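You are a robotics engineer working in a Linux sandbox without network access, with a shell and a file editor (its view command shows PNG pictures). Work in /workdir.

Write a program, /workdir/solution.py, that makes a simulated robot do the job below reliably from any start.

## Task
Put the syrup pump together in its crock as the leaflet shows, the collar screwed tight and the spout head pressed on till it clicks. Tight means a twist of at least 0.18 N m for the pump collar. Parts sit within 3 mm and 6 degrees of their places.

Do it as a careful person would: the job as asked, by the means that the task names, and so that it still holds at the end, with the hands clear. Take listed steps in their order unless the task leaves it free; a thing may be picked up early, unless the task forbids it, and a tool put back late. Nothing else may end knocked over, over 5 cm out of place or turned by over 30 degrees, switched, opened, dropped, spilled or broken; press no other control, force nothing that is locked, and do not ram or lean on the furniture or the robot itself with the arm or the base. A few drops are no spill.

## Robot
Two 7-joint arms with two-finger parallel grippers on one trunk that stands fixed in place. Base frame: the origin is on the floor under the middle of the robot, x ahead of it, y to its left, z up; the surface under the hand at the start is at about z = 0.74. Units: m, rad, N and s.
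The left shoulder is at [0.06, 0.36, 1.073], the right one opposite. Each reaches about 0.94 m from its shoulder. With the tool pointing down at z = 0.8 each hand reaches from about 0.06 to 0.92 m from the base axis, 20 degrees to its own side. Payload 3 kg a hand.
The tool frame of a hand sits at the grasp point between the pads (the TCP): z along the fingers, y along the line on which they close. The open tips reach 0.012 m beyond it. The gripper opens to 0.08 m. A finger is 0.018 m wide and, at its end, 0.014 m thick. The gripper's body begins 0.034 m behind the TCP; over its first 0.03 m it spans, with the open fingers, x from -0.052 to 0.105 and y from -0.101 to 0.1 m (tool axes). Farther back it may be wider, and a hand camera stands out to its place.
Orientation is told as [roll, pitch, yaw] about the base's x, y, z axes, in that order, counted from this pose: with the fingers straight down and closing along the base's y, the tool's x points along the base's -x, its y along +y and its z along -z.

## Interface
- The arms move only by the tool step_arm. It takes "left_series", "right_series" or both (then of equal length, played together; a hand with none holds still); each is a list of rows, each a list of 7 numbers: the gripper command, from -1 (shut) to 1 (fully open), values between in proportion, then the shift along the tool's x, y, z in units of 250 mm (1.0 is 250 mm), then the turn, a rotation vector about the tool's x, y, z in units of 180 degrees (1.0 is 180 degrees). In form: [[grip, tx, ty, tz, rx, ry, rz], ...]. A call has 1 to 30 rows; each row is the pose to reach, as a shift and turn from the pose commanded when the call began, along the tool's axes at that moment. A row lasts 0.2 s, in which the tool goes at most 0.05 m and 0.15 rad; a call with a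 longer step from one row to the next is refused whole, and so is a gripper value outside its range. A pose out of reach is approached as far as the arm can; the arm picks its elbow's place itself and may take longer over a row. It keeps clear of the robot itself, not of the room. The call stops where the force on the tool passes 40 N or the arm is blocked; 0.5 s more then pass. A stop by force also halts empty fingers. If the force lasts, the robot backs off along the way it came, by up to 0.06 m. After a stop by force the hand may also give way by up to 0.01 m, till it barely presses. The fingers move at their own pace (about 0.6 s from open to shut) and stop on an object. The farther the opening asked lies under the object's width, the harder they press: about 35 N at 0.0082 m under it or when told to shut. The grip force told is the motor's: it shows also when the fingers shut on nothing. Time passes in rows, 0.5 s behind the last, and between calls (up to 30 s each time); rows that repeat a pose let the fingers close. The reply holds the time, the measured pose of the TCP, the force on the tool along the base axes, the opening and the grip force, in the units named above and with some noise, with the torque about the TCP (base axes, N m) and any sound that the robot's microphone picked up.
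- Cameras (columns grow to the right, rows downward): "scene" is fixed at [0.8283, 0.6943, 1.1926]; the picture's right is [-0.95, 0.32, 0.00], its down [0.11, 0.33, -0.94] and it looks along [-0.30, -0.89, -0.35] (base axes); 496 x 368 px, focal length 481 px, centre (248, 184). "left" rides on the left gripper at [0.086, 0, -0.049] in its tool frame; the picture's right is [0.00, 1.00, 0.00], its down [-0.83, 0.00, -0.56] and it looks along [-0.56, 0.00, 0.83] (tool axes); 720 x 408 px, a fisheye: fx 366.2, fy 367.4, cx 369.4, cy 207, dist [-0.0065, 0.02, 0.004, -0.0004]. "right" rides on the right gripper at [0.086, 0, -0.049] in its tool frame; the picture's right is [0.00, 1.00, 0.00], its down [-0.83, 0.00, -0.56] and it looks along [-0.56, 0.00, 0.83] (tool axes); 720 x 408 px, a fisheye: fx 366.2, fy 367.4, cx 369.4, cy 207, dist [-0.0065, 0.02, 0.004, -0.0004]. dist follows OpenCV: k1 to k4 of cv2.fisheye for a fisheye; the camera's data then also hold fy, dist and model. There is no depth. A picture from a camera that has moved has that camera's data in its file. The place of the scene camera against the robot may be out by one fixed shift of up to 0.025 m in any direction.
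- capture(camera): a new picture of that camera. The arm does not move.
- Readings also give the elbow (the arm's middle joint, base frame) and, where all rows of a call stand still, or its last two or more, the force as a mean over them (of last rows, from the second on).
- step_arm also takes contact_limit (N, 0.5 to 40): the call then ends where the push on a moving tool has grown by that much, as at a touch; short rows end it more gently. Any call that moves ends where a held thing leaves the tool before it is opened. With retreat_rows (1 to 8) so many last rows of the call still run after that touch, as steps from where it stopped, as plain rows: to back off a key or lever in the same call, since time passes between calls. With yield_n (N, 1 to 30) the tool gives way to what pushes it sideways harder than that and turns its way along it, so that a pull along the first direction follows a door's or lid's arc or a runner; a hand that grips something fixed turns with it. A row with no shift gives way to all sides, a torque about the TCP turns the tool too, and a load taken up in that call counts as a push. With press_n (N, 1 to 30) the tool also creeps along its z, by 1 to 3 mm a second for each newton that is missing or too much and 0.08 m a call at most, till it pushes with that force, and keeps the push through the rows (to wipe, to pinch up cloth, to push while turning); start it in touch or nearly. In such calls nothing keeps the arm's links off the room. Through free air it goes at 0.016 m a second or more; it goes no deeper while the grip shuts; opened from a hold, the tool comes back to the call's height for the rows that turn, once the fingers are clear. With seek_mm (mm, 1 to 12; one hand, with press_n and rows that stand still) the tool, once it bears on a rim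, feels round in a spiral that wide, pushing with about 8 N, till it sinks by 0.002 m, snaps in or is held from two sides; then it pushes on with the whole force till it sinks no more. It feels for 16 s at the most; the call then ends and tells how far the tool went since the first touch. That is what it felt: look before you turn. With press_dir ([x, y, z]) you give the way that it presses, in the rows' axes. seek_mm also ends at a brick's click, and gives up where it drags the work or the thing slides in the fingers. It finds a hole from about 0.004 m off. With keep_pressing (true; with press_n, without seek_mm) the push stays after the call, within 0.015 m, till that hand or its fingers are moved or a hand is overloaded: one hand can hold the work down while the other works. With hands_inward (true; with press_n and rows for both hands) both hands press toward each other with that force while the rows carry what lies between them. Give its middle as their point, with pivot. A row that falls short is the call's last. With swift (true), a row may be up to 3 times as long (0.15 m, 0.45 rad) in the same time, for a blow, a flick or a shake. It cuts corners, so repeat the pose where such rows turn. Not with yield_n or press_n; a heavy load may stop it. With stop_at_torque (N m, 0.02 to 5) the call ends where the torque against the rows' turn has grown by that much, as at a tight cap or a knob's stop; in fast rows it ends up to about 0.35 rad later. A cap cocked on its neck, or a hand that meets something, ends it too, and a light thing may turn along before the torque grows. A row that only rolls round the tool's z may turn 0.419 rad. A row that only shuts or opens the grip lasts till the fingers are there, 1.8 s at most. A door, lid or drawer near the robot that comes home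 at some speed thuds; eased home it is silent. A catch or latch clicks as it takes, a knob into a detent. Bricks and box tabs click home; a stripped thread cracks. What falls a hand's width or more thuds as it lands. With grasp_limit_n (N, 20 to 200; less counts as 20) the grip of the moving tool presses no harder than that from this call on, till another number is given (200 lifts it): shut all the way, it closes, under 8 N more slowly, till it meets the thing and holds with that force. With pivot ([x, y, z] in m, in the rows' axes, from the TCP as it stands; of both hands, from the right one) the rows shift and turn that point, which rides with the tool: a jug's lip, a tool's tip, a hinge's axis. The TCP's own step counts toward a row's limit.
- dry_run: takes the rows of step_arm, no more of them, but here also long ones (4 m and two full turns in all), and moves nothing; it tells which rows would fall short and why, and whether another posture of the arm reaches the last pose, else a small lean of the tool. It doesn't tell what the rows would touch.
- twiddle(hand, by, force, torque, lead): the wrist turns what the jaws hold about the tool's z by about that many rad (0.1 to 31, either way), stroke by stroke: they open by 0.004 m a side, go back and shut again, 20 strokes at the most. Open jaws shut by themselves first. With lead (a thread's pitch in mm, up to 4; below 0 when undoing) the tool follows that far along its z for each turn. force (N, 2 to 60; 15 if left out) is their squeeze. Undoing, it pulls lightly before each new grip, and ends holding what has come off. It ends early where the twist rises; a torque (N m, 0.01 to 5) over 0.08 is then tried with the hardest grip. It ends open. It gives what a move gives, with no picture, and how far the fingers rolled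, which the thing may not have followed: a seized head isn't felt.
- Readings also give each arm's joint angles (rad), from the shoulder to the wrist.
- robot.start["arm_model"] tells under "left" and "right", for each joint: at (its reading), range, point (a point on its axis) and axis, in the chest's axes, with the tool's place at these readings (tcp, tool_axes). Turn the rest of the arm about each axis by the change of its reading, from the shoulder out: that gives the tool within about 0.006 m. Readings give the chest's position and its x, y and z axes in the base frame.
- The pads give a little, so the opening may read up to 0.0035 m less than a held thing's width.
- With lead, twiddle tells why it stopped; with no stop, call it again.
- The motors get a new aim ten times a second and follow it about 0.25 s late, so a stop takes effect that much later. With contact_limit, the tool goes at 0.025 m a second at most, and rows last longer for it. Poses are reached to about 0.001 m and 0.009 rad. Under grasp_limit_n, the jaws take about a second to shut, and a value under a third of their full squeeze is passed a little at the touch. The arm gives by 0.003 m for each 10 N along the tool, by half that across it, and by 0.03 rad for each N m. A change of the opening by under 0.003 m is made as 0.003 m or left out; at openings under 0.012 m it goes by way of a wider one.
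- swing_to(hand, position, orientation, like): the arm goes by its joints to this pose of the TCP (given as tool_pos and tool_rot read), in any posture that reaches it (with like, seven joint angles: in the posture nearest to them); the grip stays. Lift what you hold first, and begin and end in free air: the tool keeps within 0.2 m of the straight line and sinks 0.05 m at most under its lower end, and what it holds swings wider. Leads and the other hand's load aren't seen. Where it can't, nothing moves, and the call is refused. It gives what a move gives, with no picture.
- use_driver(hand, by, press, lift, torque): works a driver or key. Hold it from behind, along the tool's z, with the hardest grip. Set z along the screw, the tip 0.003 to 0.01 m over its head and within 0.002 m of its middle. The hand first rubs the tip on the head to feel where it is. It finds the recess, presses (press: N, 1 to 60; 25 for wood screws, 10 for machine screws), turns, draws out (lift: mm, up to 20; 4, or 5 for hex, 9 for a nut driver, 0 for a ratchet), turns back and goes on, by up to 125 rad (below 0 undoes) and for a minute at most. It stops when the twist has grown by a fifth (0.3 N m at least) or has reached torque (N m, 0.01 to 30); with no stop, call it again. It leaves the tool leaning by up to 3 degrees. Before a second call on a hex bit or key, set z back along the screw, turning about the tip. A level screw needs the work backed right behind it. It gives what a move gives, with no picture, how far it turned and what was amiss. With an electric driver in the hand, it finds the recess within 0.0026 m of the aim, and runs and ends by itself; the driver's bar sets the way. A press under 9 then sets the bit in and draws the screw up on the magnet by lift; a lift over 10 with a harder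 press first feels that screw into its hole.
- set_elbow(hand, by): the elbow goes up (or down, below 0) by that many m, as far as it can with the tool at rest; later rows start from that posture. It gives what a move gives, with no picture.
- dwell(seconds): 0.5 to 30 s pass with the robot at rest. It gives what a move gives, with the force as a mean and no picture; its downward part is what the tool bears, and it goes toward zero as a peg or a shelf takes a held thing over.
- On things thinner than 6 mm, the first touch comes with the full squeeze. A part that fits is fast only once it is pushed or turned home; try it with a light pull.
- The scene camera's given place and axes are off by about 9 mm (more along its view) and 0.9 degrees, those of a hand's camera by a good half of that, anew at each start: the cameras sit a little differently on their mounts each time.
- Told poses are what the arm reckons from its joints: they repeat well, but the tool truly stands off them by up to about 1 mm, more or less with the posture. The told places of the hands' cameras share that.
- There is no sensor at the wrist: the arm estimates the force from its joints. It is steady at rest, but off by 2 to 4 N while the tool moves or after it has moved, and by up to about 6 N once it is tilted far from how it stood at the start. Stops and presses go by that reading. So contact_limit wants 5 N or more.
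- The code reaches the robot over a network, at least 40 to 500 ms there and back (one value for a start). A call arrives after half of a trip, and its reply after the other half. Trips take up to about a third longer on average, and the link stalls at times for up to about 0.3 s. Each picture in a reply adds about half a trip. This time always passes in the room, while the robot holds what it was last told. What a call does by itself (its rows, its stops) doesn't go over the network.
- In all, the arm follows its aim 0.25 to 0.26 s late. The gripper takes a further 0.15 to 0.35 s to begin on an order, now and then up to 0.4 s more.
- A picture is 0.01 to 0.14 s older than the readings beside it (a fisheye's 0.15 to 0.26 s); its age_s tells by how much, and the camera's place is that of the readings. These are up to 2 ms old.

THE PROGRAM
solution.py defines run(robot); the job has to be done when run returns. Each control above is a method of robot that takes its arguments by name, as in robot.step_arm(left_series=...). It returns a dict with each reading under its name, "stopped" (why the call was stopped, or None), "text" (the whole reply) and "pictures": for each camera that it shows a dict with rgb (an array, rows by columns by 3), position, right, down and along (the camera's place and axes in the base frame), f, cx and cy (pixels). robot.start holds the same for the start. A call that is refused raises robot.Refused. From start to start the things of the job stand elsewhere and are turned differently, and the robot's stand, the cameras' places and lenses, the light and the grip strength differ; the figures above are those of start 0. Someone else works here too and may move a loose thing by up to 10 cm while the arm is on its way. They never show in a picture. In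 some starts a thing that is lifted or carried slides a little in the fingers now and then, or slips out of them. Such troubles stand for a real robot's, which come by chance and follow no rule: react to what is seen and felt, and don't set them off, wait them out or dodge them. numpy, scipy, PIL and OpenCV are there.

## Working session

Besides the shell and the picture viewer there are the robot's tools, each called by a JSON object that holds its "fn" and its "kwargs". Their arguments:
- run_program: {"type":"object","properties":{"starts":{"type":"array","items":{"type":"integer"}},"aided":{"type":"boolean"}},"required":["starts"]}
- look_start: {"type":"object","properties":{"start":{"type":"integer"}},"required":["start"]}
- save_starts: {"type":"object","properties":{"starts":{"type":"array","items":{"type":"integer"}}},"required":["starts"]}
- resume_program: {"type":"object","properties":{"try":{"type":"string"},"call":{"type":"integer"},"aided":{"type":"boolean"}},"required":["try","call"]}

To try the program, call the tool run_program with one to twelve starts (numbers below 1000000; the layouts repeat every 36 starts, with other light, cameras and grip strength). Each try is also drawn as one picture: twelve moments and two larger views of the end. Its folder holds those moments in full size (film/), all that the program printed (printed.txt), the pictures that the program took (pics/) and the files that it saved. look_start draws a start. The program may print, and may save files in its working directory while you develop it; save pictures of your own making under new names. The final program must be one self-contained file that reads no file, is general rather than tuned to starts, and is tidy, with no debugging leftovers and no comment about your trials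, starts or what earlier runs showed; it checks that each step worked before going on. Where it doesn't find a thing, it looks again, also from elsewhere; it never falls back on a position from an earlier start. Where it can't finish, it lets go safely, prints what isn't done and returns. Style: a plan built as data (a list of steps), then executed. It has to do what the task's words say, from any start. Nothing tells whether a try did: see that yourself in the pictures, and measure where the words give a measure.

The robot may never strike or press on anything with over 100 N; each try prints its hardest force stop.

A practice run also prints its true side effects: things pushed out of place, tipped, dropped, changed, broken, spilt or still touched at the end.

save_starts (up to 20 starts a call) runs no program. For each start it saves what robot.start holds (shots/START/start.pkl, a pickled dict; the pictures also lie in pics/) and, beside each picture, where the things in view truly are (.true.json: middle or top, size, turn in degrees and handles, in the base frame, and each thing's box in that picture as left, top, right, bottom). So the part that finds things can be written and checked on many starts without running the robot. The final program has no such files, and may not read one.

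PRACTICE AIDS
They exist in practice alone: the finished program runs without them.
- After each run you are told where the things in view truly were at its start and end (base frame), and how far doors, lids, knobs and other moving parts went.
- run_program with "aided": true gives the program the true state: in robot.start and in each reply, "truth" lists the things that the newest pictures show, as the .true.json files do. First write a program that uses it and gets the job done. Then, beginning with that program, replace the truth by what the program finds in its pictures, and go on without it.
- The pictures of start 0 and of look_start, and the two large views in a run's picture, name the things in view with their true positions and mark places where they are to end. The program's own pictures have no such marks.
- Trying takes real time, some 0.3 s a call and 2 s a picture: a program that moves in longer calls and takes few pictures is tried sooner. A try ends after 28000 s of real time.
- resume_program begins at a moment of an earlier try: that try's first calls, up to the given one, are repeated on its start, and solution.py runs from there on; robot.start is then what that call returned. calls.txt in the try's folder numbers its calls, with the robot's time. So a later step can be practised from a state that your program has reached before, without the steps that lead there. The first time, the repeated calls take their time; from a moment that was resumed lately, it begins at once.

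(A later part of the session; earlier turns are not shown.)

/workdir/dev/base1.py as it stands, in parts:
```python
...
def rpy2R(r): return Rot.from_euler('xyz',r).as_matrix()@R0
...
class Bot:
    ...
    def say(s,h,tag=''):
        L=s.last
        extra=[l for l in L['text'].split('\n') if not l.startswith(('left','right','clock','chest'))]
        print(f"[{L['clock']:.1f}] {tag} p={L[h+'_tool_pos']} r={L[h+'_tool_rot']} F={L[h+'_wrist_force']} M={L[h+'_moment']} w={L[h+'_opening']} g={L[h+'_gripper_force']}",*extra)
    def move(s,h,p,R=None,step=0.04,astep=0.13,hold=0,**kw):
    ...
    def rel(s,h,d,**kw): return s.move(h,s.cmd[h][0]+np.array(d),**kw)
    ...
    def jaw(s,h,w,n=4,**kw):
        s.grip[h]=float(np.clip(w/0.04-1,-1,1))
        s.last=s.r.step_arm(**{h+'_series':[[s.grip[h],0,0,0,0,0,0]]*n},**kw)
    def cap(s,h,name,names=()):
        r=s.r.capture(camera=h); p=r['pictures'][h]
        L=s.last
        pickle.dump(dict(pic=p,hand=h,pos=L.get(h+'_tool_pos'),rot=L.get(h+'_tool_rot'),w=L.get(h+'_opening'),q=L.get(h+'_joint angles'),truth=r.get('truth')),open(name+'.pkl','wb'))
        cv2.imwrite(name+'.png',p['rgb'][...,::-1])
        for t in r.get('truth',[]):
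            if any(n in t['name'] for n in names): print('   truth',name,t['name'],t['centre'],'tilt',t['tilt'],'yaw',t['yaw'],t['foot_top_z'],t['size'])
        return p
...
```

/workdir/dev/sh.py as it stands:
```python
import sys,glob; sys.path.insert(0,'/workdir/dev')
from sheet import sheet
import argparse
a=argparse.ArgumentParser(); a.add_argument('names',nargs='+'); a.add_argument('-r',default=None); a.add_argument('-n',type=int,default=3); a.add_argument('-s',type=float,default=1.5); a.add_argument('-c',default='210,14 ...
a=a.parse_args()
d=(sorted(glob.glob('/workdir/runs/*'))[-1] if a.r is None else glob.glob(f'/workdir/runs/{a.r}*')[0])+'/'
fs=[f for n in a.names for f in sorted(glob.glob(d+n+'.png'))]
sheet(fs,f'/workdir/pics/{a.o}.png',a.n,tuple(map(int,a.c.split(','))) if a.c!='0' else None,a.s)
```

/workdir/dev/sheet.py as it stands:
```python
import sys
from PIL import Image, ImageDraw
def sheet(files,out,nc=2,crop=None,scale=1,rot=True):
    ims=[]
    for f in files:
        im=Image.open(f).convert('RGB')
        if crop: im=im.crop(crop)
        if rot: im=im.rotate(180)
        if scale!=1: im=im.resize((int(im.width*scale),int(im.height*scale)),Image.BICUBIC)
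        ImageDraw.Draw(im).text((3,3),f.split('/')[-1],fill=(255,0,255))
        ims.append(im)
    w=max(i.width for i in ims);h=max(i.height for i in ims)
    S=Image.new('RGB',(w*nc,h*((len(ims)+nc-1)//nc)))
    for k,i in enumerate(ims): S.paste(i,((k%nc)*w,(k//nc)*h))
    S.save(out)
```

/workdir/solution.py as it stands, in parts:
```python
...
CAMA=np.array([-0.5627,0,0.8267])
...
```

View /workdir/pics/a.png

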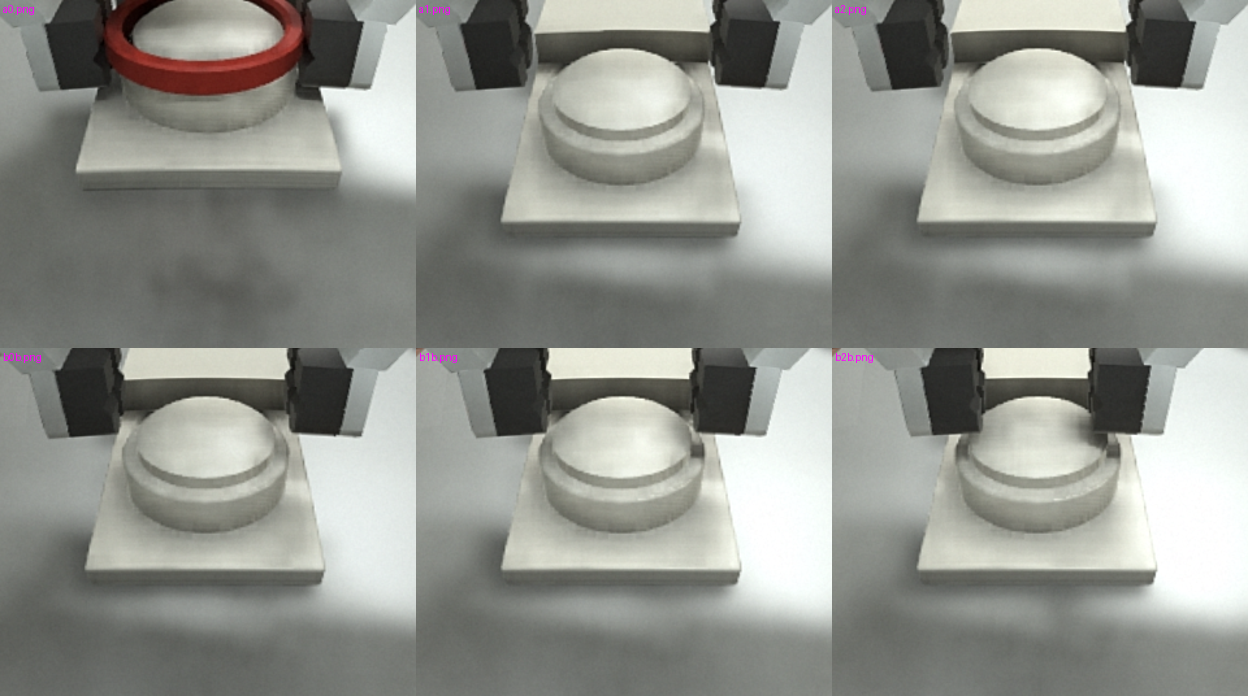

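```bash
cd /workdir; cat dev/base1.py > solution.py; cat >> solution.py <<'E'
def run(robot):
    b=Bot(robot); h='left'
    R=rpy2R([0,0,0.96])
    S=np.array([0.497,0.010,0.746])
    b.jaw(h,0.06,1)
    b.move(h,[*S[:2],0.80],R)
    b.move(h,[*S[:2],0.7535],R); b.say(h,'down')
    for i,w in enumerate((0.039,0.034,0.028)):
        b.jaw(h,w); b.say(h,f'jaw {w}'); b.cap(h,f'a{i}',['neck'])
    b.rel(h,[0,0,0.02],step=0.01); b.say(h,'lift'); b.cap(h,f'a4',['neck'])
    robot.dwell(seconds=3); b.cap(h,f'a5',['neck'])
    for i,w in enumerate((0.022,0.016)):
        b.jaw(h,w); b.say(h,f'jaw {w}'); b.cap(h,f'b{i}',['neck'])
        robot.dwell(seconds=4); b.cap(h,f'b{i}b',['neck'])
E
```

```text
(no output)
```

{"fn": "resume_program", "kwargs": {"try": "runs/010_start0", "call": 7, "aided": true}}

```text
start 0: the program ran to its end; ended at 37 s after 21 calls; force stops 0; side effects: none; picture: runs/011_start0/film.png
truly, at the start (base frame, m): neck seal middle [0.568, 0.063, 0.759], turned -125.0 degrees; pump barrel middle [0.878, 0.013, 0.796], turned -125.0 degrees; valve ball middle [0.709, 0.101, 0.748], turned 151.0 degrees; pump spring middle [0.726, 0.143, 0.765], turned 23.0 degrees; pump plunger middle [0.737, -0.151, 0.779], turned -150.0 degrees; portion ring middle [0.45, -0.054, 0.747], turned 19.0 degrees; pump collar middle [0.492, -0.152, 0.752], turned -26.0 degrees; spout head middle [0.37, -0.149, 0.755], turned -152.0 degrees; valve rest middle [0.587, 0.089, 0.75], turned -125.0 degrees; syrup crock middle [0.601, -0.106, 0.809], turned -135.0 degrees
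truly, at the end (base frame, m): neck seal middle [0.498, 0.012, 0.743], turned 77.0 degrees; pump barrel middle [0.878, 0.013, 0.796], turned -125.0 degrees; valve ball middle [0.709, 0.101, 0.748], turned 151.0 degrees; pump spring middle [0.726, 0.143, 0.765], turned 23.0 degrees; pump plunger middle [0.737, -0.151, 0.779], turned -150.0 degrees; portion ring middle [0.45, -0.054, 0.747], turned 19.0 degrees; pump collar middle [0.492, -0.152, 0.752], turned -26.0 degrees; spout head middle [0.37, -0.149, 0.755], turned -152.0 degrees; valve rest middle [0.586, 0.089, 0.75], turned -126.0 degrees; syrup crock middle [0.601, -0.106, 0.809], turned -135.0 degrees; drying block middle [0.76, 0.025, 0.765], turned -135.0 degrees; syrup pump leaflet middle [0.836, -0.257, 0.873], turned -136.0 degrees
[13.2] down p=[0.4964, 0.0101, 0.7534] r=[0.0, -0.003, 0.958] F=[2.3, 1.7, -0.4] M=[-0.28, 0.16, 0.19] w=0.0605 g=0.0
[15.0] jaw 0.039 p=[0.4965, 0.0102, 0.7533] r=[0.0, -0.003, 0.958] F=[2.0, 1.3, 0.1] M=[-0.27, 0.11, 0.19] w=0.0387 g=1.3
   truth a0 neck seal [0.496, 0.011, 0.743] tilt 0 yaw 57.0 [0.74, 0.746] [0.041, 0.041, 0.006]
[16.7] jaw 0.034 p=[0.4966, 0.0101, 0.7535] r=[0.0, -0.003, 0.958] F=[2.4, 1.6, -0.6] M=[-0.27, 0.14, 0.18] w=0.0341 g=1.1
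   truth a1 neck seal [0.496, 0.01, 0.743] tilt 0 yaw 58.0 [0.74, 0.746] [0.041, 0.041, 0.006]
[18.6] jaw 0.028 p=[0.4966, 0.0101, 0.7535] r=[0.0, -0.003, 0.958] F=[2.2, 1.7, -0.5] M=[-0.29, 0.12, 0.18] w=0.0283 g=2.3
   truth a2 neck seal [0.496, 0.01, 0.743] tilt 0 yaw 58.0 [0.74, 0.746] [0.041, 0.041, 0.006]
[19.9] lift p=[0.4964, 0.0105, 0.7731] r=[0.0, -0.003, 0.958] F=[2.3, 1.2, 0.6] M=[-0.16, 0.14, 0.02] w=0.0281 g=0.9
   truth a4 neck seal [0.496, 0.011, 0.76] tilt 0 yaw 58.0 [0.757, 0.763] [0.041, 0.041, 0.006]
   truth a5 neck seal [0.498, 0.012, 0.743] tilt 0 yaw 77.0 [0.74, 0.746] [0.041, 0.041, 0.006]
[25.4] jaw 0.022 p=[0.4964, 0.0103, 0.7732] r=[0.0, -0.003, 0.958] F=[2.8, 1.3, 0.4] M=[-0.19, 0.19, 0.05] w=0.0218 g=0.1
   truth b0 neck seal [0.498, 0.012, 0.743] tilt 0 yaw 77.0 [0.74, 0.746] [0.041, 0.041, 0.006]
   truth b0b neck seal [0.498, 0.012, 0.743] tilt 0 yaw 77.0 [0.74, 0.746] [0.041, 0.041, 0.006]
[32.0] jaw 0.016 p=[0.4964, 0.0103, 0.7733] r=[0.0, -0.003, 0.958] F=[2.8, 1.0, 0.5] M=[-0.17, 0.19, 0.05] w=0.0159 g=0.0
   truth b1 neck seal [0.498, 0.012, 0.743] tilt 0 yaw 77.0 [0.74, 0.746] [0.041, 0.041, 0.006]
   truth b1b neck seal [0.498, 0.012, 0.743] tilt 0 yaw 77.0 [0.74, 0.746] [0.041, 0.041, 0.006]
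```

```bash
cd /workdir; python3 dev/sh.py a0 a1 a2 a4 a5 b0 b0b b1b -n 4 -s 1.3 -c 210,190,530,408
```

```text
(no output)
```

View /workdir/pics/a.png

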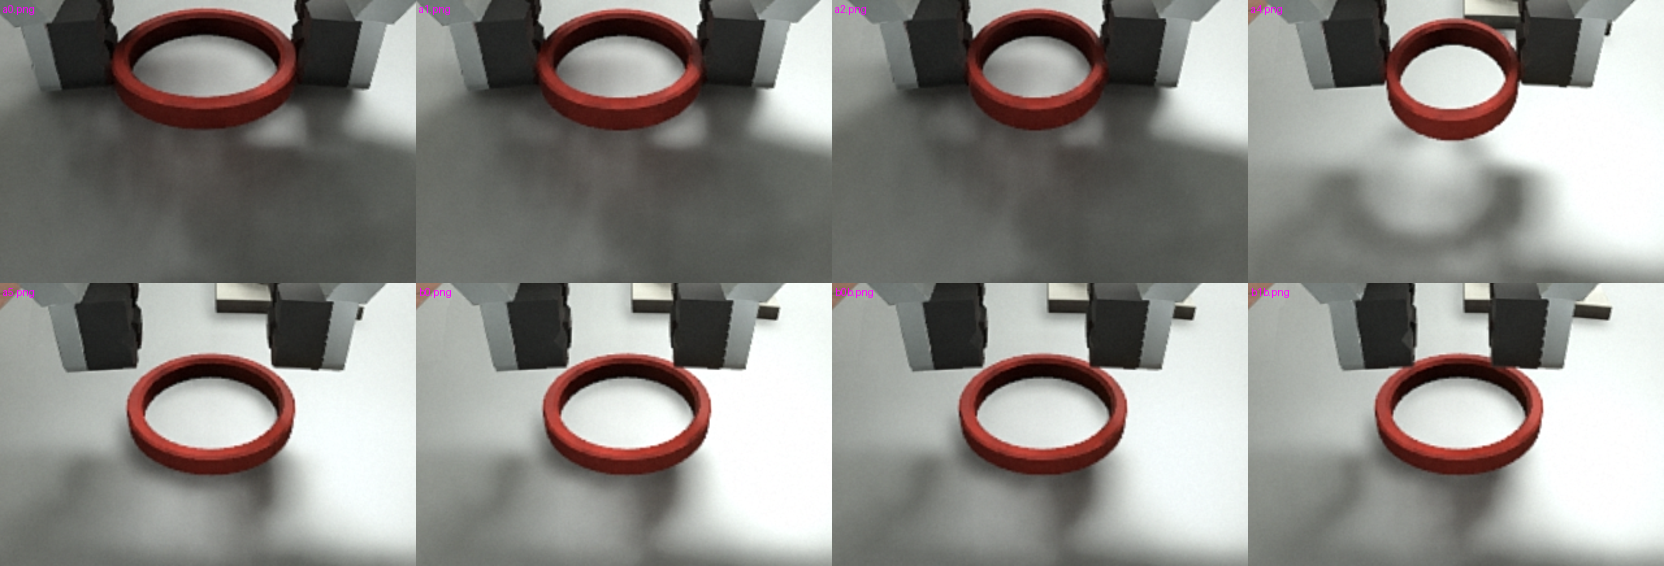

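```bash
cd /workdir; cat dev/base1.py > solution.py; cat >> solution.py <<'E'
def run(robot):
    b=Bot(robot); h='left'
    R=rpy2R([0,0,0.96])
    S=np.array([0.497,0.010,0.746])
    b.jaw(h,0.06,1)
    b.move(h,[*S[:2],0.80],R)
    b.move(h,[*S[:2],0.7535],R); b.say(h,'down')
    for i,w in enumerate((0.024,0.020,0.016,0.0)):
        b.jaw(h,w); b.say(h,f'jaw {w}'); b.cap(h,f'a{i}')
    b.rel(h,[0,0,0.02],step=0.01); b.say(h,'lift'); b.cap(h,f'a4',['neck'])
    robot.dwell(seconds=6); b.cap(h,f'a5',['neck'])
    b.move(h,[*S[:2],0.7535],R); b.jaw(h,0.06); b.move(h,[*S[:2],0.78],R); b.cap(h,f'a6',['neck'])
    t=[t for t in robot.capture(camera=h)['truth'] if t['name']=='neck seal'][0]
    P=np.array(t['centre'])+R[:,1]*0.0185
    b.jaw(h,0.016); b.move(h,[*P[:2],0.77],R); b.move(h,[*P[:2],0.7535],R);  b.cap(h,f'b0',['neck'])
    b.jaw(h,0,5); b.say(h,'wall'); b.cap(h,f'b1',['neck'])
    b.rel(h,[0,0,0.02],step=0.01); b.say(h,'lift'); b.cap(h,f'b2',['neck'])
    robot.dwell(seconds=6); b.cap(h,f'b3',['neck'])
E
```

```text
(no output)
```

{"fn": "resume_program", "kwargs": {"try": "runs/010_start0", "call": 7, "aided": true}}

```text
start 0: the program ran to its end; ended at 46 s after 30 calls; force stops 0; side effects: sy seal is still touched; picture: runs/012_start0/film.png
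truly, at the start (base frame, m): neck seal middle [0.568, 0.063, 0.759], turned -125.0 degrees; pump barrel middle [0.878, 0.013, 0.796], turned -125.0 degrees; valve ball middle [0.709, 0.101, 0.748], turned 151.0 degrees; pump spring middle [0.726, 0.143, 0.765], turned 23.0 degrees; pump plunger middle [0.737, -0.151, 0.779], turned -150.0 degrees; portion ring middle [0.45, -0.054, 0.747], turned 19.0 degrees; pump collar middle [0.492, -0.152, 0.752], turned -26.0 degrees; spout head middle [0.37, -0.149, 0.755], turned -152.0 degrees; valve rest middle [0.587, 0.089, 0.75], turned -125.0 degrees; syrup crock middle [0.601, -0.106, 0.809], turned -135.0 degrees
truly, at the end (base frame, m): neck seal middle [0.493, 0.01, 0.763], turned 58.0 degrees; pump barrel middle [0.878, 0.013, 0.796], turned -125.0 degrees; valve ball middle [0.709, 0.101, 0.748], turned 151.0 degrees; pump spring middle [0.726, 0.143, 0.765], turned 23.0 degrees; pump plunger middle [0.737, -0.151, 0.779], turned -150.0 degrees; portion ring middle [0.45, -0.054, 0.747], turned 19.0 degrees; pump collar middle [0.492, -0.152, 0.752], turned -26.0 degrees; spout head middle [0.37, -0.149, 0.755], turned -152.0 degrees; valve rest middle [0.586, 0.089, 0.75], turned -126.0 degrees; syrup crock middle [0.601, -0.106, 0.809], turned -135.0 degrees; drying block middle [0.76, 0.025, 0.765], turned -135.0 degrees; syrup pump leaflet middle [0.836, -0.257, 0.873], turned -136.0 degrees
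[13.2] down p=[0.4964, 0.0101, 0.7534] r=[0.0, -0.003, 0.958] F=[2.3, 1.7, -0.4] M=[-0.28, 0.16, 0.19] w=0.0605 g=0.0
[15.0] jaw 0.024 p=[0.4965, 0.0102, 0.7534] r=[0.0, -0.003, 0.958] F=[2.0, 1.4, 0.1] M=[-0.28, 0.12, 0.19] w=0.0226 g=2.4
[16.9] jaw 0.02 p=[0.4965, 0.0102, 0.7534] r=[0.0, -0.003, 0.958] F=[1.8, 1.4, 0.3] M=[-0.27, 0.11, 0.19] w=0.0207 g=3.8
[18.6] jaw 0.016 p=[0.4965, 0.0102, 0.7534] r=[0.0, -0.003, 0.958] F=[2.0, 1.5, 0.2] M=[-0.28, 0.11, 0.2] w=0.0187 g=10.9
[20.5] jaw 0.0 p=[0.4965, 0.0102, 0.7534] r=[0.0, -0.003, 0.958] F=[2.0, 1.4, 0.4] M=[-0.27, 0.11, 0.19] w=0.0174 g=28.3
[21.8] lift p=[0.4963, 0.0103, 0.773] r=[0.0, -0.003, 0.958] F=[0.8, 1.2, -0.2] M=[-0.24, 0.01, -0.05] w=0.0174 g=28.3
   truth a4 neck seal [0.496, 0.011, 0.763] tilt 0 yaw 58.0 [0.76, 0.766] [0.041, 0.041, 0.006]
   truth a5 neck seal [0.496, 0.011, 0.764] tilt 0 yaw 58.0 [0.761, 0.767] [0.041, 0.041, 0.006]
   truth a6 neck seal [0.496, 0.01, 0.743] tilt 0 yaw 58.0 [0.74, 0.746] [0.041, 0.041, 0.006]
   truth b0 neck seal [0.496, 0.01, 0.743] tilt 0 yaw 58.0 [0.74, 0.746] [0.041, 0.041, 0.006]
[38.2] wall p=[0.4808, 0.0205, 0.7536] r=[-0.002, -0.003, 0.958] F=[2.6, 1.1, 1.1] M=[-0.06, 0.14, 0.14] w=0.0046 g=34.9
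   truth b1 neck seal [0.494, 0.01, 0.743] tilt 0 yaw 58.0 [0.74, 0.746] [0.041, 0.041, 0.006]
[39.5] lift p=[0.4801, 0.0207, 0.7734] r=[0.0, -0.003, 0.958] F=[1.5, 1.6, 0.8] M=[-0.17, 0.02, -0.05] w=0.0046 g=35.0
   truth b2 neck seal [0.493, 0.01, 0.763] tilt 0 yaw 58.0 [0.76, 0.766] [0.041, 0.041, 0.006]
   truth b3 neck seal [0.493, 0.01, 0.763] tilt 0 yaw 58.0 [0.76, 0.766] [0.041, 0.041, 0.006]
```

```bash
cd /workdir; python3 dev/sh.py a0 a1 a2 a3 a5 b0 b1 b3 -n 4 -s 1.3 -c 210,190,530,408
```

```text
(no output)
```

View /workdir/pics/a.png

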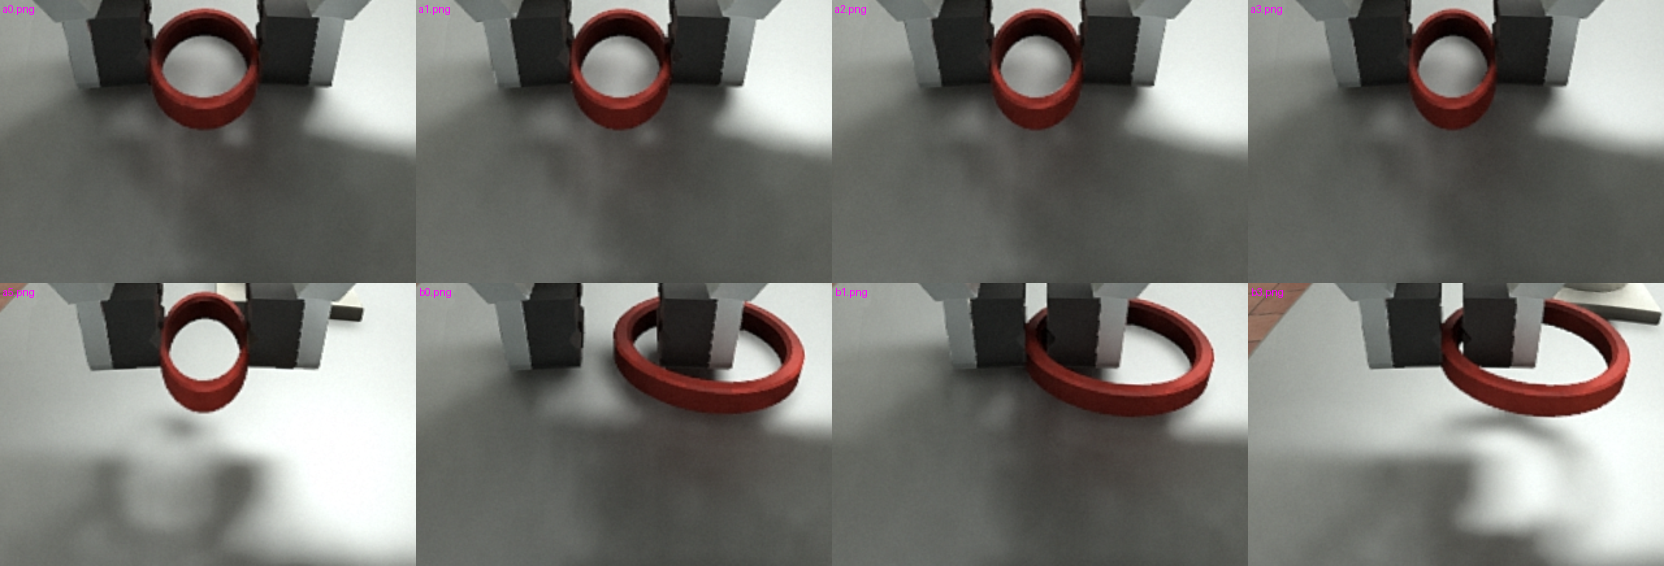

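```bash
cd /workdir; cat > dev/cam.py <<'E'
import numpy as np, cv2, pickle
from scipy.spatial.transform import Rotation as Rot
R0=np.diag([-1.,1.,-1.])
def rpy2R(r): return Rot.from_euler('xyz',r).as_matrix()@R0
class Cam:
    def __init__(s,p):
        s.p=p; s.o=np.array(p['position']); s.R=Rot.from_matrix(np.array([p['right'],p['down'],p['along']]).T).as_matrix(); s.rgb=p['rgb']
    def proj(s,P):
        q=(np.asarray(P)-s.o)@s.R; r=np.hypot(q[...,0],q[...,1])+1e-12; t=np.arctan2(r,q[...,2]); k=s.p['dist']; t2=t*t
        d=t*(1+t2*(k[0]+t2*(k[1]+t2*(k[2]+t2*k[3]))))/r
        return np.stack([s.p['cx']+s.p['f']*d*q[...,0],s.p['cy']+s.p['fy']*d*q[...,1]],-1)
    def ray(s,uv):
        uv=np.asarray(uv,float); x=(uv[...,0]-s.p['cx'])/s.p['f']; y=(uv[...,1]-s.p['cy'])/s.p['fy']; d=np.hypot(x,y)+1e-12; t=d.copy(); k=s.p['dist']
        for _ in range(8): t2=t*t; t=d/(1+t2*(k[0]+t2*(k[1]+t2*(k[2]+t2*k[3]))))
        return np.stack([np.sin(t)*x/d,np.sin(t)*y/d,np.cos(t)],-1)@s.R.T
def plane_view(c,o,u,v,ur,vr,res):
    """picture of the plane o+a*u+b*v with a mm grid"""
    a=np.arange(ur[0],ur[1],res); b=np.arange(vr[1],vr[0],-res)
    P=np.array(o)+a[None,:,None]*np.array(u)+b[:,None,None]*np.array(v)
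    m=c.proj(P).astype('f4'); im=cv2.remap(c.rgb,m[...,0],m[...,1],cv2.INTER_CUBIC)
    return im,a,b
def grid(im,a,b,step=0.01):
    im=im.copy(); ov=im.copy()
    for x in np.arange(np.ceil(a[0]/step),a[-1]/step)*step:
        i=int(round((x-a[0])/(a[1]-a[0]))); cv2.line(ov,(i,0),(i,len(b)),(0,200,255),1); cv2.putText(im,f'{x*1000:.0f}',(i+1,10),0,0.33,(255,0,255),1);cv2.putText(ov,f'{x*1000:.0f}',(i+1,10),0,0.33,(255,0,255),1)
    for y in np.arange(np.ceil(b[-1]/step),b[0]/step)*step:
        i=int(round((y-b[0])/(b[1]-b[0]))); cv2.line(ov,(0,i),(len(a),i),(0,200,255),1); cv2.putText(im,f'{y*1000:.0f}',(0,i-1),0,0.33,(255,0,255),1); cv2.putText(ov,f'{y*1000:.0f}',(0,i-1),0,0.33,(255,0,255),1)
    return cv2.addWeighted(im,0.7,ov,0.3,0)
E
python3 - <<'E'
import sys; sys.path.insert(0,'dev')
from cam import *
out=[]
for n,o in [('hand0',[0.5006,0.1496,1.0706]),('hand1',[0.4996,0.1491,1.0692])]:
    c=Cam(pickle.load(open(f'runs/006_start4/{n}.pkl','rb'))['pic'])
    im,a,b=plane_view(c,o,[1,0,0],[0,0,1],(-0.14,0.14),(-0.03,0.25),0.0004)
    out.append(grid(im,a,b,0.02))
cv2.imwrite('pics/a.png',np.hstack(out)[...,::-1])
E
```

```text
(no output)
```

View /workdir/pics/a.png

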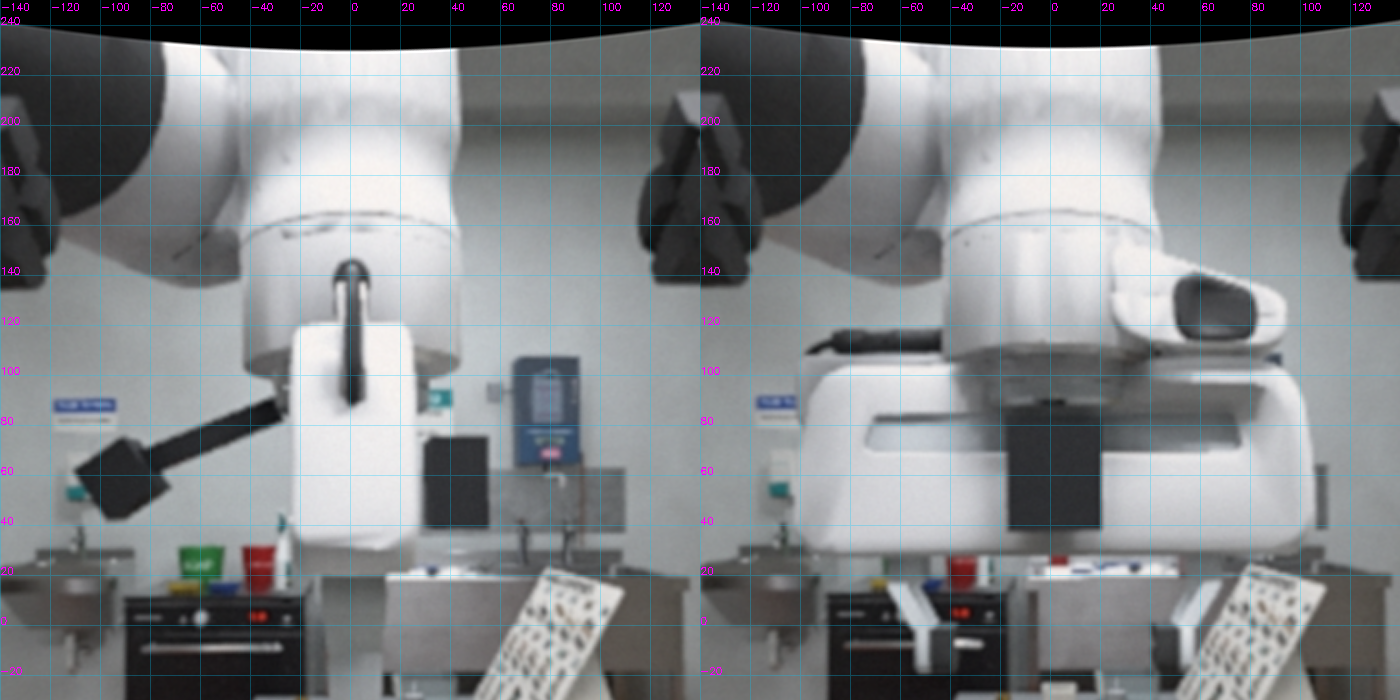

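```bash
cd /workdir; mkdir -p src; cat > src/00_head.py <<'E'
"""Assembles the syrup pump in its crock, in the order that the leaflet shows."""
from dataclasses import dataclass, field

import cv2
import numpy as np
from scipy.optimize import least_squares
from scipy.spatial.transform import Rotation

UP = np.array([0.0, 0.0, 1.0])
TABLE_Z = 0.74


class Trouble(Exception):
    """A step can't be finished."""
E
cat > src/10_arm.py <<'E'
# ---------------------------------------------------------------- arms

FINGERS_DOWN = np.diag([-1.0, 1.0, -1.0])
SHOULDERS = {"left": np.array([0.06, 0.36, 1.073]), "right": np.array([0.06, -0.36, 1.073])}


def pose_of(point, pitch=0.0, yaw=0.0, roll=0.0):
    """A pose is [x, y, z, roll, pitch, yaw]; its yaw isn't wrapped, as the wrist can't wrap."""
    return np.array([*point, roll, pitch, yaw], float)


def axes_of(pose):
    return Rotation.from_euler("xyz", pose[..., 3:]).as_matrix() @ FINGERS_DOWN


def shifted(pose, by):
    return pose + np.concatenate([by, np.zeros(3)])


def wrap(angle):
    return (angle + np.pi) % (2 * np.pi) - np.pi


def between(start, end, step, turn):
    """Poses from start (left out) to end, at most step m and turn rad apart."""
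    change = end - start
    count = int(np.ceil(max(np.linalg.norm(change[:3]) / step, np.abs(change[3:]).sum() / turn, 1)))
    return [start + change * k / count for k in range(1, count + 1)]


class Link:
    """Calls the robot and keeps its newest readings."""

    def __init__(self, robot):
        self.robot = robot
        self.readings = dict(robot.start)

    def call(self, control, **arguments):
        reply = getattr(self.robot, control)(**arguments)
        self.readings.update(reply)
        return reply


class Arm:
    """Moves one hand to poses given in the base frame."""

    def __init__(self, link, side):
        self.link, self.side = link, side
        self.shoulder = SHOULDERS[side]
        self.aim = np.zeros(6)
        self.aim = self.pose()
        self.grip = 1.0

    def read(self, name):
        return np.array(self.link.readings[f"{self.side}_{name}"], float)

    def pose(self):
        pose = np.concatenate([self.read("tool_pos"), self.read("tool_rot")])
        pose[5] = self.aim[5] + wrap(pose[5] - self.aim[5])
        return pose

    def rows(self, poses):
        axes = axes_of(self.aim)
        shifts = (np.array(poses)[:, :3] - self.aim[:3]) @ axes / 0.25
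        turns = Rotation.from_matrix(axes.T @ axes_of(np.array(poses))).as_rotvec() / np.pi
        return [[self.grip, *map(float, s), *map(float, t)] for s, t in zip(shifts, turns)]

    def follow(self, poses, **options):
        """Plays the poses, one a row. Returns why the arm stopped early, or None."""
        for first in range(0, len(poses), 20):
            part = poses[first:first + 20]
            reply = self.link.call("step_arm", **{f"{self.side}_series": self.rows(part)}, **options)
            self.aim = part[-1].copy()
            if reply["stopped"] or "press_n" in options:
                self.aim = self.pose()
            if reply["stopped"]:
                return reply["stopped"]
        return None

    def go(self, *stations, step=0.04, turn=0.13, **options):
        poses, last = [], self.aim
        for station in stations:
            poses += between(last, station, step, turn)
            last = station
        return self.follow(poses, **options)

    def locate(self, point):
        """Where a point that is fixed in the tool frame is now."""
        pose = self.pose()
        return pose[:3] + axes_of(pose) @ point

    def bring(self, point, target, step=0.01, within=0.0003, tries=3):
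        """Shifts the hand till a point of the tool frame is at the target; joint friction needs the repeats."""
        for _ in range(tries):
            miss = target - self.locate(point)
            if np.linalg.norm(miss[:2]) < within and abs(miss[2]) < 2 * within:
                break
            stopped = self.go(shifted(self.aim, miss), step=step)
            if stopped:
                return stopped
        return None

    def jaws(self, width, rows=2, **options):
        self.grip = float(np.clip(width / 0.04 - 1, -1, 1))
        return self.follow([self.aim] * rows, **options)
E
cat > src/20_space.py <<'E'
# ---------------------------------------------------------------- clearance

# The hand without its fingers, as boxes in the tool frame: (x0, x1, y0, y1, z0, z1).
HAND_BOXES = [
    (-0.021, 0.021, -0.104, 0.104, -0.125, -0.034),  # body
    (-0.053, -0.020, -0.018, 0.018, -0.090, -0.039),  # box on its back
    (0.070, 0.110, -0.018, 0.018, -0.087, -0.042),  # camera
    (0.020, 0.080, -0.009, 0.009, -0.102, -0.062),  # camera's stalk
    (-0.046, 0.046, -0.046, 0.046, -0.280, -0.090),  # wrist
    (-0.028, 0.028, 0.030, 0.096, -0.162, -0.110),  # wrist's handle
]
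UPPER_ARM, FOREARM, WRIST_BACK, WRIST_OUT = 0.3266, 0.3928, 0.207, 0.088
ARM_RADIUS = 0.068
ROLL_RANGE = {"left": (-3.64, 2.07), "right": (-2.07, 3.64)}


def hand_boxes(width):
    half = width / 2
    fingers = [(-0.009, 0.009, half, half + 0.015, -0.008, 0.012), (-0.011, 0.011, half + 0.004, half + 0.027, -0.034, -0.008)]
    fingers += [(x0, x1, -y1, -y0, z0, z1) for x0, x1, y0, y1, z0, z1 in fingers]
    return np.array(HAND_BOXES + fingers).reshape(-1, 3, 2)


def arm_joints(shoulder, pose):
    """Elbow and wrist for this tool pose with the elbow up, and the arm's spare reach."""
    along = axes_of(pose)[:, 2]
    hub = pose[:3] - WRIST_BACK * along
    out = hub - shoulder
    out -= (out @ along) * along
    wrist = hub - WRIST_OUT * out / np.linalg.norm(out)
    span = np.linalg.norm(wrist - shoulder)
    way = (wrist - shoulder) / span
    ahead = min((span ** 2 + UPPER_ARM ** 2 - FOREARM ** 2) / (2 * span), UPPER_ARM)
    above = UP - way[2] * way
    elbow = shoulder + ahead * way + np.sqrt(UPPER_ARM ** 2 - ahead ** 2) * above / np.linalg.norm(above)
    return elbow, wrist, UPPER_ARM + FOREARM - span


def nominal_yaw(shoulder, point):
    """The yaw at which the last joint is at zero."""
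    return np.arctan2(point[1] - shoulder[1], point[0] - shoulder[0])


def in_reach(arm, pose, spare=0.004):
    low, high = ROLL_RANGE[arm.side]
    roll = pose[5] - nominal_yaw(arm.shoulder, pose)
    return low + 0.25 < roll < high - 0.25 and arm_joints(arm.shoulder, pose)[2] > spare


def clearance(arm, pose, width, points):
    """The least distance of hand and forearm from the points, and of the hand's body from the table."""
    axes, boxes = axes_of(pose), hand_boxes(width)
    body = boxes[:len(HAND_BOXES)] * axes[2][None, :, None]
    least = pose[2] + body.min(2).sum(1).min() - TABLE_Z
    if len(points):
        local = (points - pose[:3]) @ axes
        local = local[(np.abs(local[:, :2]) < 0.15).all(1) & (local[:, 2] < 0.05)]
        if len(local):
            outside = np.maximum(boxes[None, :, :, 0] - local[:, None], local[:, None] - boxes[None, :, :, 1])
            gaps = np.linalg.norm(np.maximum(outside, 0), axis=2) + np.minimum(outside.max(2), 0)
            least = min(least, gaps.min())
        elbow, wrist, _ = arm_joints(arm.shoulder, pose)
        tall = points[points[:, 2] > min(wrist[2], elbow[2]) - ARM_RADIUS - 0.04]
        if len(tall):
            limb = elbow - wrist
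            share = np.clip((tall - wrist) @ limb / (limb @ limb), 0, 1)
            least = min(least, np.linalg.norm(tall - wrist - share[:, None] * limb, axis=1).min() - ARM_RADIUS)
    return least


def lathe_points(foot, profile, spacing=0.007):
    """Points on the surface that a profile of (radius, height) sweeps about the upright through foot."""
    points = []
    for (r0, z0), (r1, z1) in zip(profile, profile[1:]):
        for share in np.linspace(0, 1, int(np.hypot(r1 - r0, z1 - z0) / spacing) + 2):
            radius = r0 + share * (r1 - r0)
            angles = np.linspace(0, 2 * np.pi, int(2 * np.pi * radius / spacing) + 4, endpoint=False)
            points.append(np.column_stack([radius * np.cos(angles), radius * np.sin(angles), np.full_like(angles, z0 + share * (z1 - z0))]))
    return np.vstack(points) + foot
E
cat > dev/aid.py <<'E'
# ================================================================ dev: aided stand-in
import pickle
np.set_printoptions(precision=4,suppress=True,linewidth=200)
CAMP=np.array([0.086,0,-0.049]); CAMA=np.array([-0.5627,0,0.8267])
PROF={'syrup crock':[(0.056,0),(0.056,0.105),(0.024,0.122),(0.024,0.145),(0,0.145)],'neck seal':[(0.0205,0),(0.0205,0.006),(0,0.006)],
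'pump barrel':[(0.016,0),(0.016,0.108),(0.0225,0.109),(0.0225,0.112),(0,0.112)],'valve ball':[(0.008,0),(0.008,0.016),(0,0.016)],'pump spring':[(0.012,0),(0.012,0.05),(0,0.05)],
'pump plunger':[(0.0125,0),(0.0125,0.011),(0.006,0.012),(0.006,0.079),(0,0.079)],'pump collar':[(0.0275,0),(0.0275,0.024),(0,0.024)],'portion ring':[(0.013,0),(0.013,0.015),(0,0.015)]}
class Aid:
    def __init__(s,robot):
        s.link=Link(robot); s.T={}; s.note(robot.start)
        if robot.start.get('clock',0)>0: s.link.call('dwell',seconds=0.5)
        s.arms={h:Arm(s.link,h) for h in('left','right')}
    def note(s,r):
        for t in r.get('truth',[]): s.T[t['name']]=t
    def say(s,a,tag=''):
        L=s.link.readings; h=a.side
        extra=[l[:150] for l in L['text'].split('\n') if not l.startswith(('left','right','clock','chest','taken'))]
        print(f"[{L['clock']:.0f}] {tag} p={L[h+'_tool_pos']} F={L[h+'_wrist_force']} Mz={L[h+'_moment'][2]} w={L[h+'_opening']} g={L[h+'_gripper_force']}",*extra)
    def cap(s,a,name,*names):
        h=a.side; r=s.link.call('capture',camera=h); p=r['pictures'][h]; L=s.link.readings; s.note(r)
        pickle.dump(dict(pic=p,hand=h,pos=L.get(h+'_tool_pos'),rot=L.get(h+'_tool_rot'),w=L.get(h+'_opening'),q=L.get(h+'_joint angles'),truth=r.get('truth')),open(name+'.pkl','wb'))
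        cv2.imwrite(name+'.png',p['rgb'][...,::-1])
        for t in r.get('truth',[]):
            if any(n in t['name'] for n in names): print('   T',name,t['name'],t['centre'],'tilt',t['tilt'],'yaw',t['yaw'],t['foot_top_z'])
    def cloud(s,skip):
        P=[]
        for n,t in s.T.items():
            if n==skip: continue
            foot=np.array([*t['centre'][:2],t['foot_top_z'][0]])
            if n in PROF and t['tilt']<10: P.append(lathe_points(foot,PROF[n])); continue
            sx,sy,sz=t['size']; g=np.stack(np.meshgrid(np.linspace(-sx/2,sx/2,int(sx/.01)+2),np.linspace(-sy/2,sy/2,int(sy/.01)+2)),-1).reshape(-1,2)
            z=np.full(len(g),sz)
            if 'leaflet' in n: z=sz*np.clip((g[:,1]+sy/2)/0.13,0,1)
            if 'valve rest' in n: z=np.where(g[:,0]>0,0.005,0.015)
            P.append(foot+Rotation.from_euler('z',t['yaw'],degrees=True).apply(np.column_stack([g,z])))
        return np.vstack(P)
    def choose(s,name,point,width,pitches=(0,),yaws=None,sides=('left','right')):
        pts=s.cloud(name); pts=pts[np.linalg.norm(pts[:,:2]-point[:2],axis=1)<0.35]; best=None
        for h in sides:
            a=s.arms[h]; y0=nominal_yaw(a.shoulder,point)
            for pitch in pitches:
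                for yaw in (y0+np.arange(-3.4,3.5,0.2) if yaws is None else yaws):
                    pose=pose_of(point,pitch,yaw)
                    if not in_reach(a,pose,0.01): continue
                    c=clearance(a,pose,width,pts)
                    sc=min(c,0.02)-0.02*abs(pitch)-0.002*abs(yaw-y0)-0.01*np.linalg.norm(point[:2]-a.shoulder[:2])
                    if best is None or sc>best[0]: best=(sc,c,a,pose)
        print('choose',name,best[2].side,best[3],'clear',round(best[1],4)); return best[2],best[3]
    def park(s,a):
        p=pose_of([0.38,0.5 if a.side=='left' else -0.5,1.12]); up=a.aim.copy(); up[2]=max(up[2],1.05)
        if np.linalg.norm(a.aim[:3]-p[:3])>0.02: a.go(up,p)
    def other(s,a): return s.arms['left' if a.side=='right' else 'right']
    def over(s,a,pose,z=1.05):
        up=a.aim.copy(); up[2]=max(up[2],z); ov=pose.copy(); ov[2]=max(z,ov[2]); return a.go(up,ov,pose)
    def watch(s,a,target,dist,az,el):
        pose=pose_of([0,0,0],el-0.973,az); R=axes_of(pose); pose[:3]=np.array(target)-dist*(R@CAMA)-R@CAMP; s.over(a,pose)
E
cat > dev/mk.sh <<'E'
#!/bin/bash
cd /workdir; python3 - "$@" <<'P'
import sys
open('solution.py','w').write('\n\n'.join(open(f).read() for f in sys.argv[1:]))
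P
python3 -m py_compile solution.py
E
chmod +x dev/mk.sh
cat > dev/e1.py <<'E'
def run(robot):
    A=Aid(robot)
    for a in A.arms.values(): A.cap(a,'s'+a.side)
    C=np.array([*A.T['syrup crock']['centre'][:2],0.878]); S=np.array([*A.T['neck seal']['centre'][:2],0.7695])
    a,g=A.choose('neck seal',S,0.056); A.park(A.other(a))
    a.jaws(0.056,1); A.over(a,shifted(g,[0,0,0.03])); a.go(g,step=0.015); a.bring(np.zeros(3),S)
    a.jaws(0,4,grasp_limit_n=20); A.say(a,'shut')
    top=shifted(a.aim,[0,0,0.012])
    for i in range(4):
        st=a.go(top,step=0.002); A.say(a,'lift'); A.cap(a,f'lift{i}','neck','rest')
        if not st: break
    p=g.copy(); p[:3]=C+[0,0,0.025]; p[5]=nominal_yaw(a.shoulder,C); A.over(a,p,0.95); a.bring(np.zeros(3),p[:3]); A.cap(a,'over','neck')
    a.bring(np.zeros(3),C+[0,0,0.016]); a.go(shifted(a.aim,[0,0,-0.008]),step=0.002,contact_limit=6); A.say(a,'touch'); A.cap(a,'touch','neck')
    a.go(shifted(a.aim,[0,0,0.0015])); a.jaws(0.05); A.say(a,'open'); a.go(shifted(a.aim,[0,0,0.02])); A.cap(a,'done','neck')
    print('crock',C)
E
dev/mk.sh src/00_head.py src/10_arm.py src/20_space.py dev/aid.py dev/e1.py
```

```text
(no output)
```

{"fn": "run_program", "kwargs": {"starts": [27,7], "aided": true}}

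```text
start 27: the program ran to its end; ended at 28 s after 26 calls; force stops 0; side effects: none; picture: runs/013_start27/film.png
truly, at the start (base frame, m): neck seal middle [0.676, 0.215, 0.759], turned -109.0 degrees; pump barrel middle [0.73, 0.154, 0.796], turned 41.0 degrees; valve ball middle [0.502, 0.066, 0.748], turned -25.0 degrees; pump spring middle [0.845, 0.256, 0.765], turned -25.0 degrees; pump plunger middle [0.783, 0.223, 0.779], turned -146.0 degrees; portion ring middle [0.311, -0.032, 0.747], turned -67.0 degrees; pump collar middle [0.54, -0.265, 0.752], turned 128.0 degrees; spout head middle [0.425, -0.142, 0.755], turned -65.0 degrees; valve rest middle [0.687, 0.245, 0.75], turned -109.0 degrees; syrup pump leaflet middle [0.816, -0.254, 0.873], turned -139.0 degrees; syrup crock middle [0.636, 0.0, 0.809], turned -135.0 degrees; drying block middle [0.795, 0.131, 0.765], turned -135.0 degrees
truly, at the end (base frame, m): neck seal middle [0.637, 0.0, 0.879], turned -131.0 degrees; pump barrel middle [0.73, 0.154, 0.796], turned 41.0 degrees; valve ball middle [0.502, 0.066, 0.748], turned -25.0 degrees; pump spring middle [0.845, 0.256, 0.765], turned -25.0 degrees; pump plunger middle [0.783, 0.223, 0.779], turned -146.0 degrees; portion ring middle [0.311, -0.032, 0.747], turned -67.0 degrees; pump collar middle [0.54, -0.265, 0.752], turned 128.0 degrees; spout head middle [0.425, -0.142, 0.755], turned -65.0 degrees; syrup crock middle [0.636, 0.0, 0.809], turned -135.0 degrees; drying block middle [0.795, 0.131, 0.765], turned -135.0 degrees; valve rest middle [0.687, 0.246, 0.75], turned -108.0 degrees; syrup pump leaflet middle [0.816, -0.254, 0.873], turned -139.0 degrees
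choose neck seal left [ 0.676   0.215   0.7695  0.      0.     -0.2312] clear 0.0025
[11] shut p=[0.6762, 0.2151, 0.7697] F=[0.9, -1.4, -0.1] Mz=-0.04 w=0.0395 g=16.8
[13] lift p=[0.6762, 0.2152, 0.7763] F=[0.7, -1.3, -1.2] Mz=-0.17 w=0.0241 g=0.7 stopped in row 5 (left hand): the held thing left the tool; the commanded pose is now the measured one
   T lift0 neck seal [0.677, 0.215, 0.764] tilt 1 yaw -112.0 [0.761, 0.767]
   T lift0 valve rest [0.687, 0.246, 0.75] tilt 0 yaw -108.0 [0.74, 0.761]
[14] lift p=[0.6762, 0.2152, 0.7808] F=[1.3, -2.4, -2.0] Mz=-0.18 w=0.0179 g=18.4
   T lift1 neck seal [0.677, 0.215, 0.768] tilt 0 yaw -112.0 [0.765, 0.771]
   T lift1 valve rest [0.687, 0.246, 0.75] tilt 0 yaw -108.0 [0.74, 0.761]
   T over neck seal [0.637, -0.001, 0.891] tilt 0 yaw -131.0 [0.888, 0.894]
[24] touch p=[0.6369, 0.0005, 0.8909] F=[1.8, -2.5, -2.1] Mz=0.13 w=0.0179 g=18.1 stopped in row 5 (left hand): the force on the tool changed by as much as was asked; the commanded pose now lies on the row's line, as far along as th
   T touch neck seal [0.637, 0.0, 0.879] tilt 0 yaw -131.0 [0.875, 0.882]
[27] open p=[0.6369, 0.0005, 0.891] F=[0.4, -1.7, -0.2] Mz=0.11 w=0.0499 g=0.2
   T done neck seal [0.637, 0.0, 0.879] tilt 0 yaw -131.0 [0.875, 0.882]
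crock [0.636 0.    0.878]

start 7: the program ran to its end; ended at 33 s after 23 calls; force stops 0; side effects: sy crock is still touched; picture: runs/013_start7/film.png
truly, at the start (base frame, m): neck seal middle [0.525, 0.156, 0.759], turned -70.0 degrees; pump barrel middle [0.784, 0.258, 0.796], turned -47.0 degrees; valve ball middle [0.438, 0.193, 0.748], turned 121.0 degrees; pump spring middle [0.469, 0.317, 0.765], turned -8.0 degrees; pump plunger middle [0.701, 0.164, 0.779], turned -158.0 degrees; portion ring middle [0.461, 0.04, 0.747], turned -17.0 degrees; pump collar middle [0.693, -0.165, 0.752], turned 83.0 degrees; spout head middle [0.551, -0.103, 0.755], turned 128.0 degrees; drying block middle [0.62, 0.255, 0.765], turned -90.0 degrees; syrup pump leaflet middle [0.867, -0.031, 0.873], turned -85.0 degrees; syrup crock middle [0.6, 0.05, 0.809], turned -90.0 degrees; valve rest middle [0.514, 0.187, 0.75], turned -70.0 degrees; teal muesli card middle [0.462, 0.565, 0.771], turned -90.0 degrees; hopper seal middle [0.558, 0.566, 0.747], turned -90.0 degrees; orange granola card middle [0.418, 0.565, 0.771], turned -90.0 degrees; card holder middle [0.44, 0.565, 0.751], turned -90.0 degrees
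truly, at the end (base frame, m): neck seal middle [0.526, 0.157, 0.759], turned -64.0 degrees; pump barrel middle [0.784, 0.258, 0.796], turned -47.0 degrees; valve ball middle [0.438, 0.193, 0.748], turned 121.0 degrees; pump spring middle [0.469, 0.317, 0.765], turned -8.0 degrees; pump plunger middle [0.701, 0.164, 0.779], turned -158.0 degrees; portion ring middle [0.461, 0.04, 0.747], turned -17.0 degrees; pump collar middle [0.693, -0.165, 0.752], turned 83.0 degrees; spout head middle [0.551, -0.103, 0.755], turned 128.0 degrees; syrup crock middle [0.599, 0.05, 0.825], turned -90.0 degrees; valve rest middle [0.515, 0.188, 0.75], turned -69.0 degrees; drying block middle [0.62, 0.255, 0.765], turned -90.0 degrees; syrup pump leaflet middle [0.867, -0.031, 0.873], turned -85.0 degrees
choose neck seal left [ 0.525   0.156   0.7695  0.      0.     -0.8134] clear 0.0125
[15] shut p=[0.525, 0.1563, 0.77] F=[-0.3, 0.0, 0.0] Mz=0.23 w=0.0395 g=17.4
[17] lift p=[0.525, 0.1565, 0.7819] F=[-0.1, -2.6, 0.9] Mz=0.17 w=0.0061 g=0.1 stopped in row 7 (left hand): the held thing left the tool; the commanded pose is now the measured one
   T lift0 neck seal [0.525, 0.156, 0.761] tilt 9 yaw -64.0 [0.754, 0.769]
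   T lift0 valve rest [0.515, 0.188, 0.75] tilt 0 yaw -69.0 [0.74, 0.761]
[18] lift p=[0.5256, 0.1552, 0.7822] F=[0.2, -3.4, 0.3] Mz=0.19 w=0.0 g=28.0
   T lift1 neck seal [0.526, 0.157, 0.759] tilt 0 yaw -64.0 [0.756, 0.762]
   T lift1 valve rest [0.515, 0.188, 0.75] tilt 0 yaw -69.0 [0.74, 0.761]
   T over neck seal [0.526, 0.157, 0.759] tilt 0 yaw -64.0 [0.756, 0.762]
[24] touch p=[0.6, 0.0498, 0.8855] F=[0.3, -1.1, 0.6] Mz=0.33 w=0.0 g=27.8
   T touch neck seal [0.526, 0.157, 0.759] tilt 0 yaw -64.0 [0.756, 0.762]
[31] open p=[0.6005, 0.0499, 0.8866] F=[-0.5, 0.5, 3.7] Mz=0.25 w=0.0023 g=0.0
   T done neck seal [0.526, 0.157, 0.759] tilt 0 yaw -64.0 [0.756, 0.762]
crock [0.6   0.05  0.878]
```

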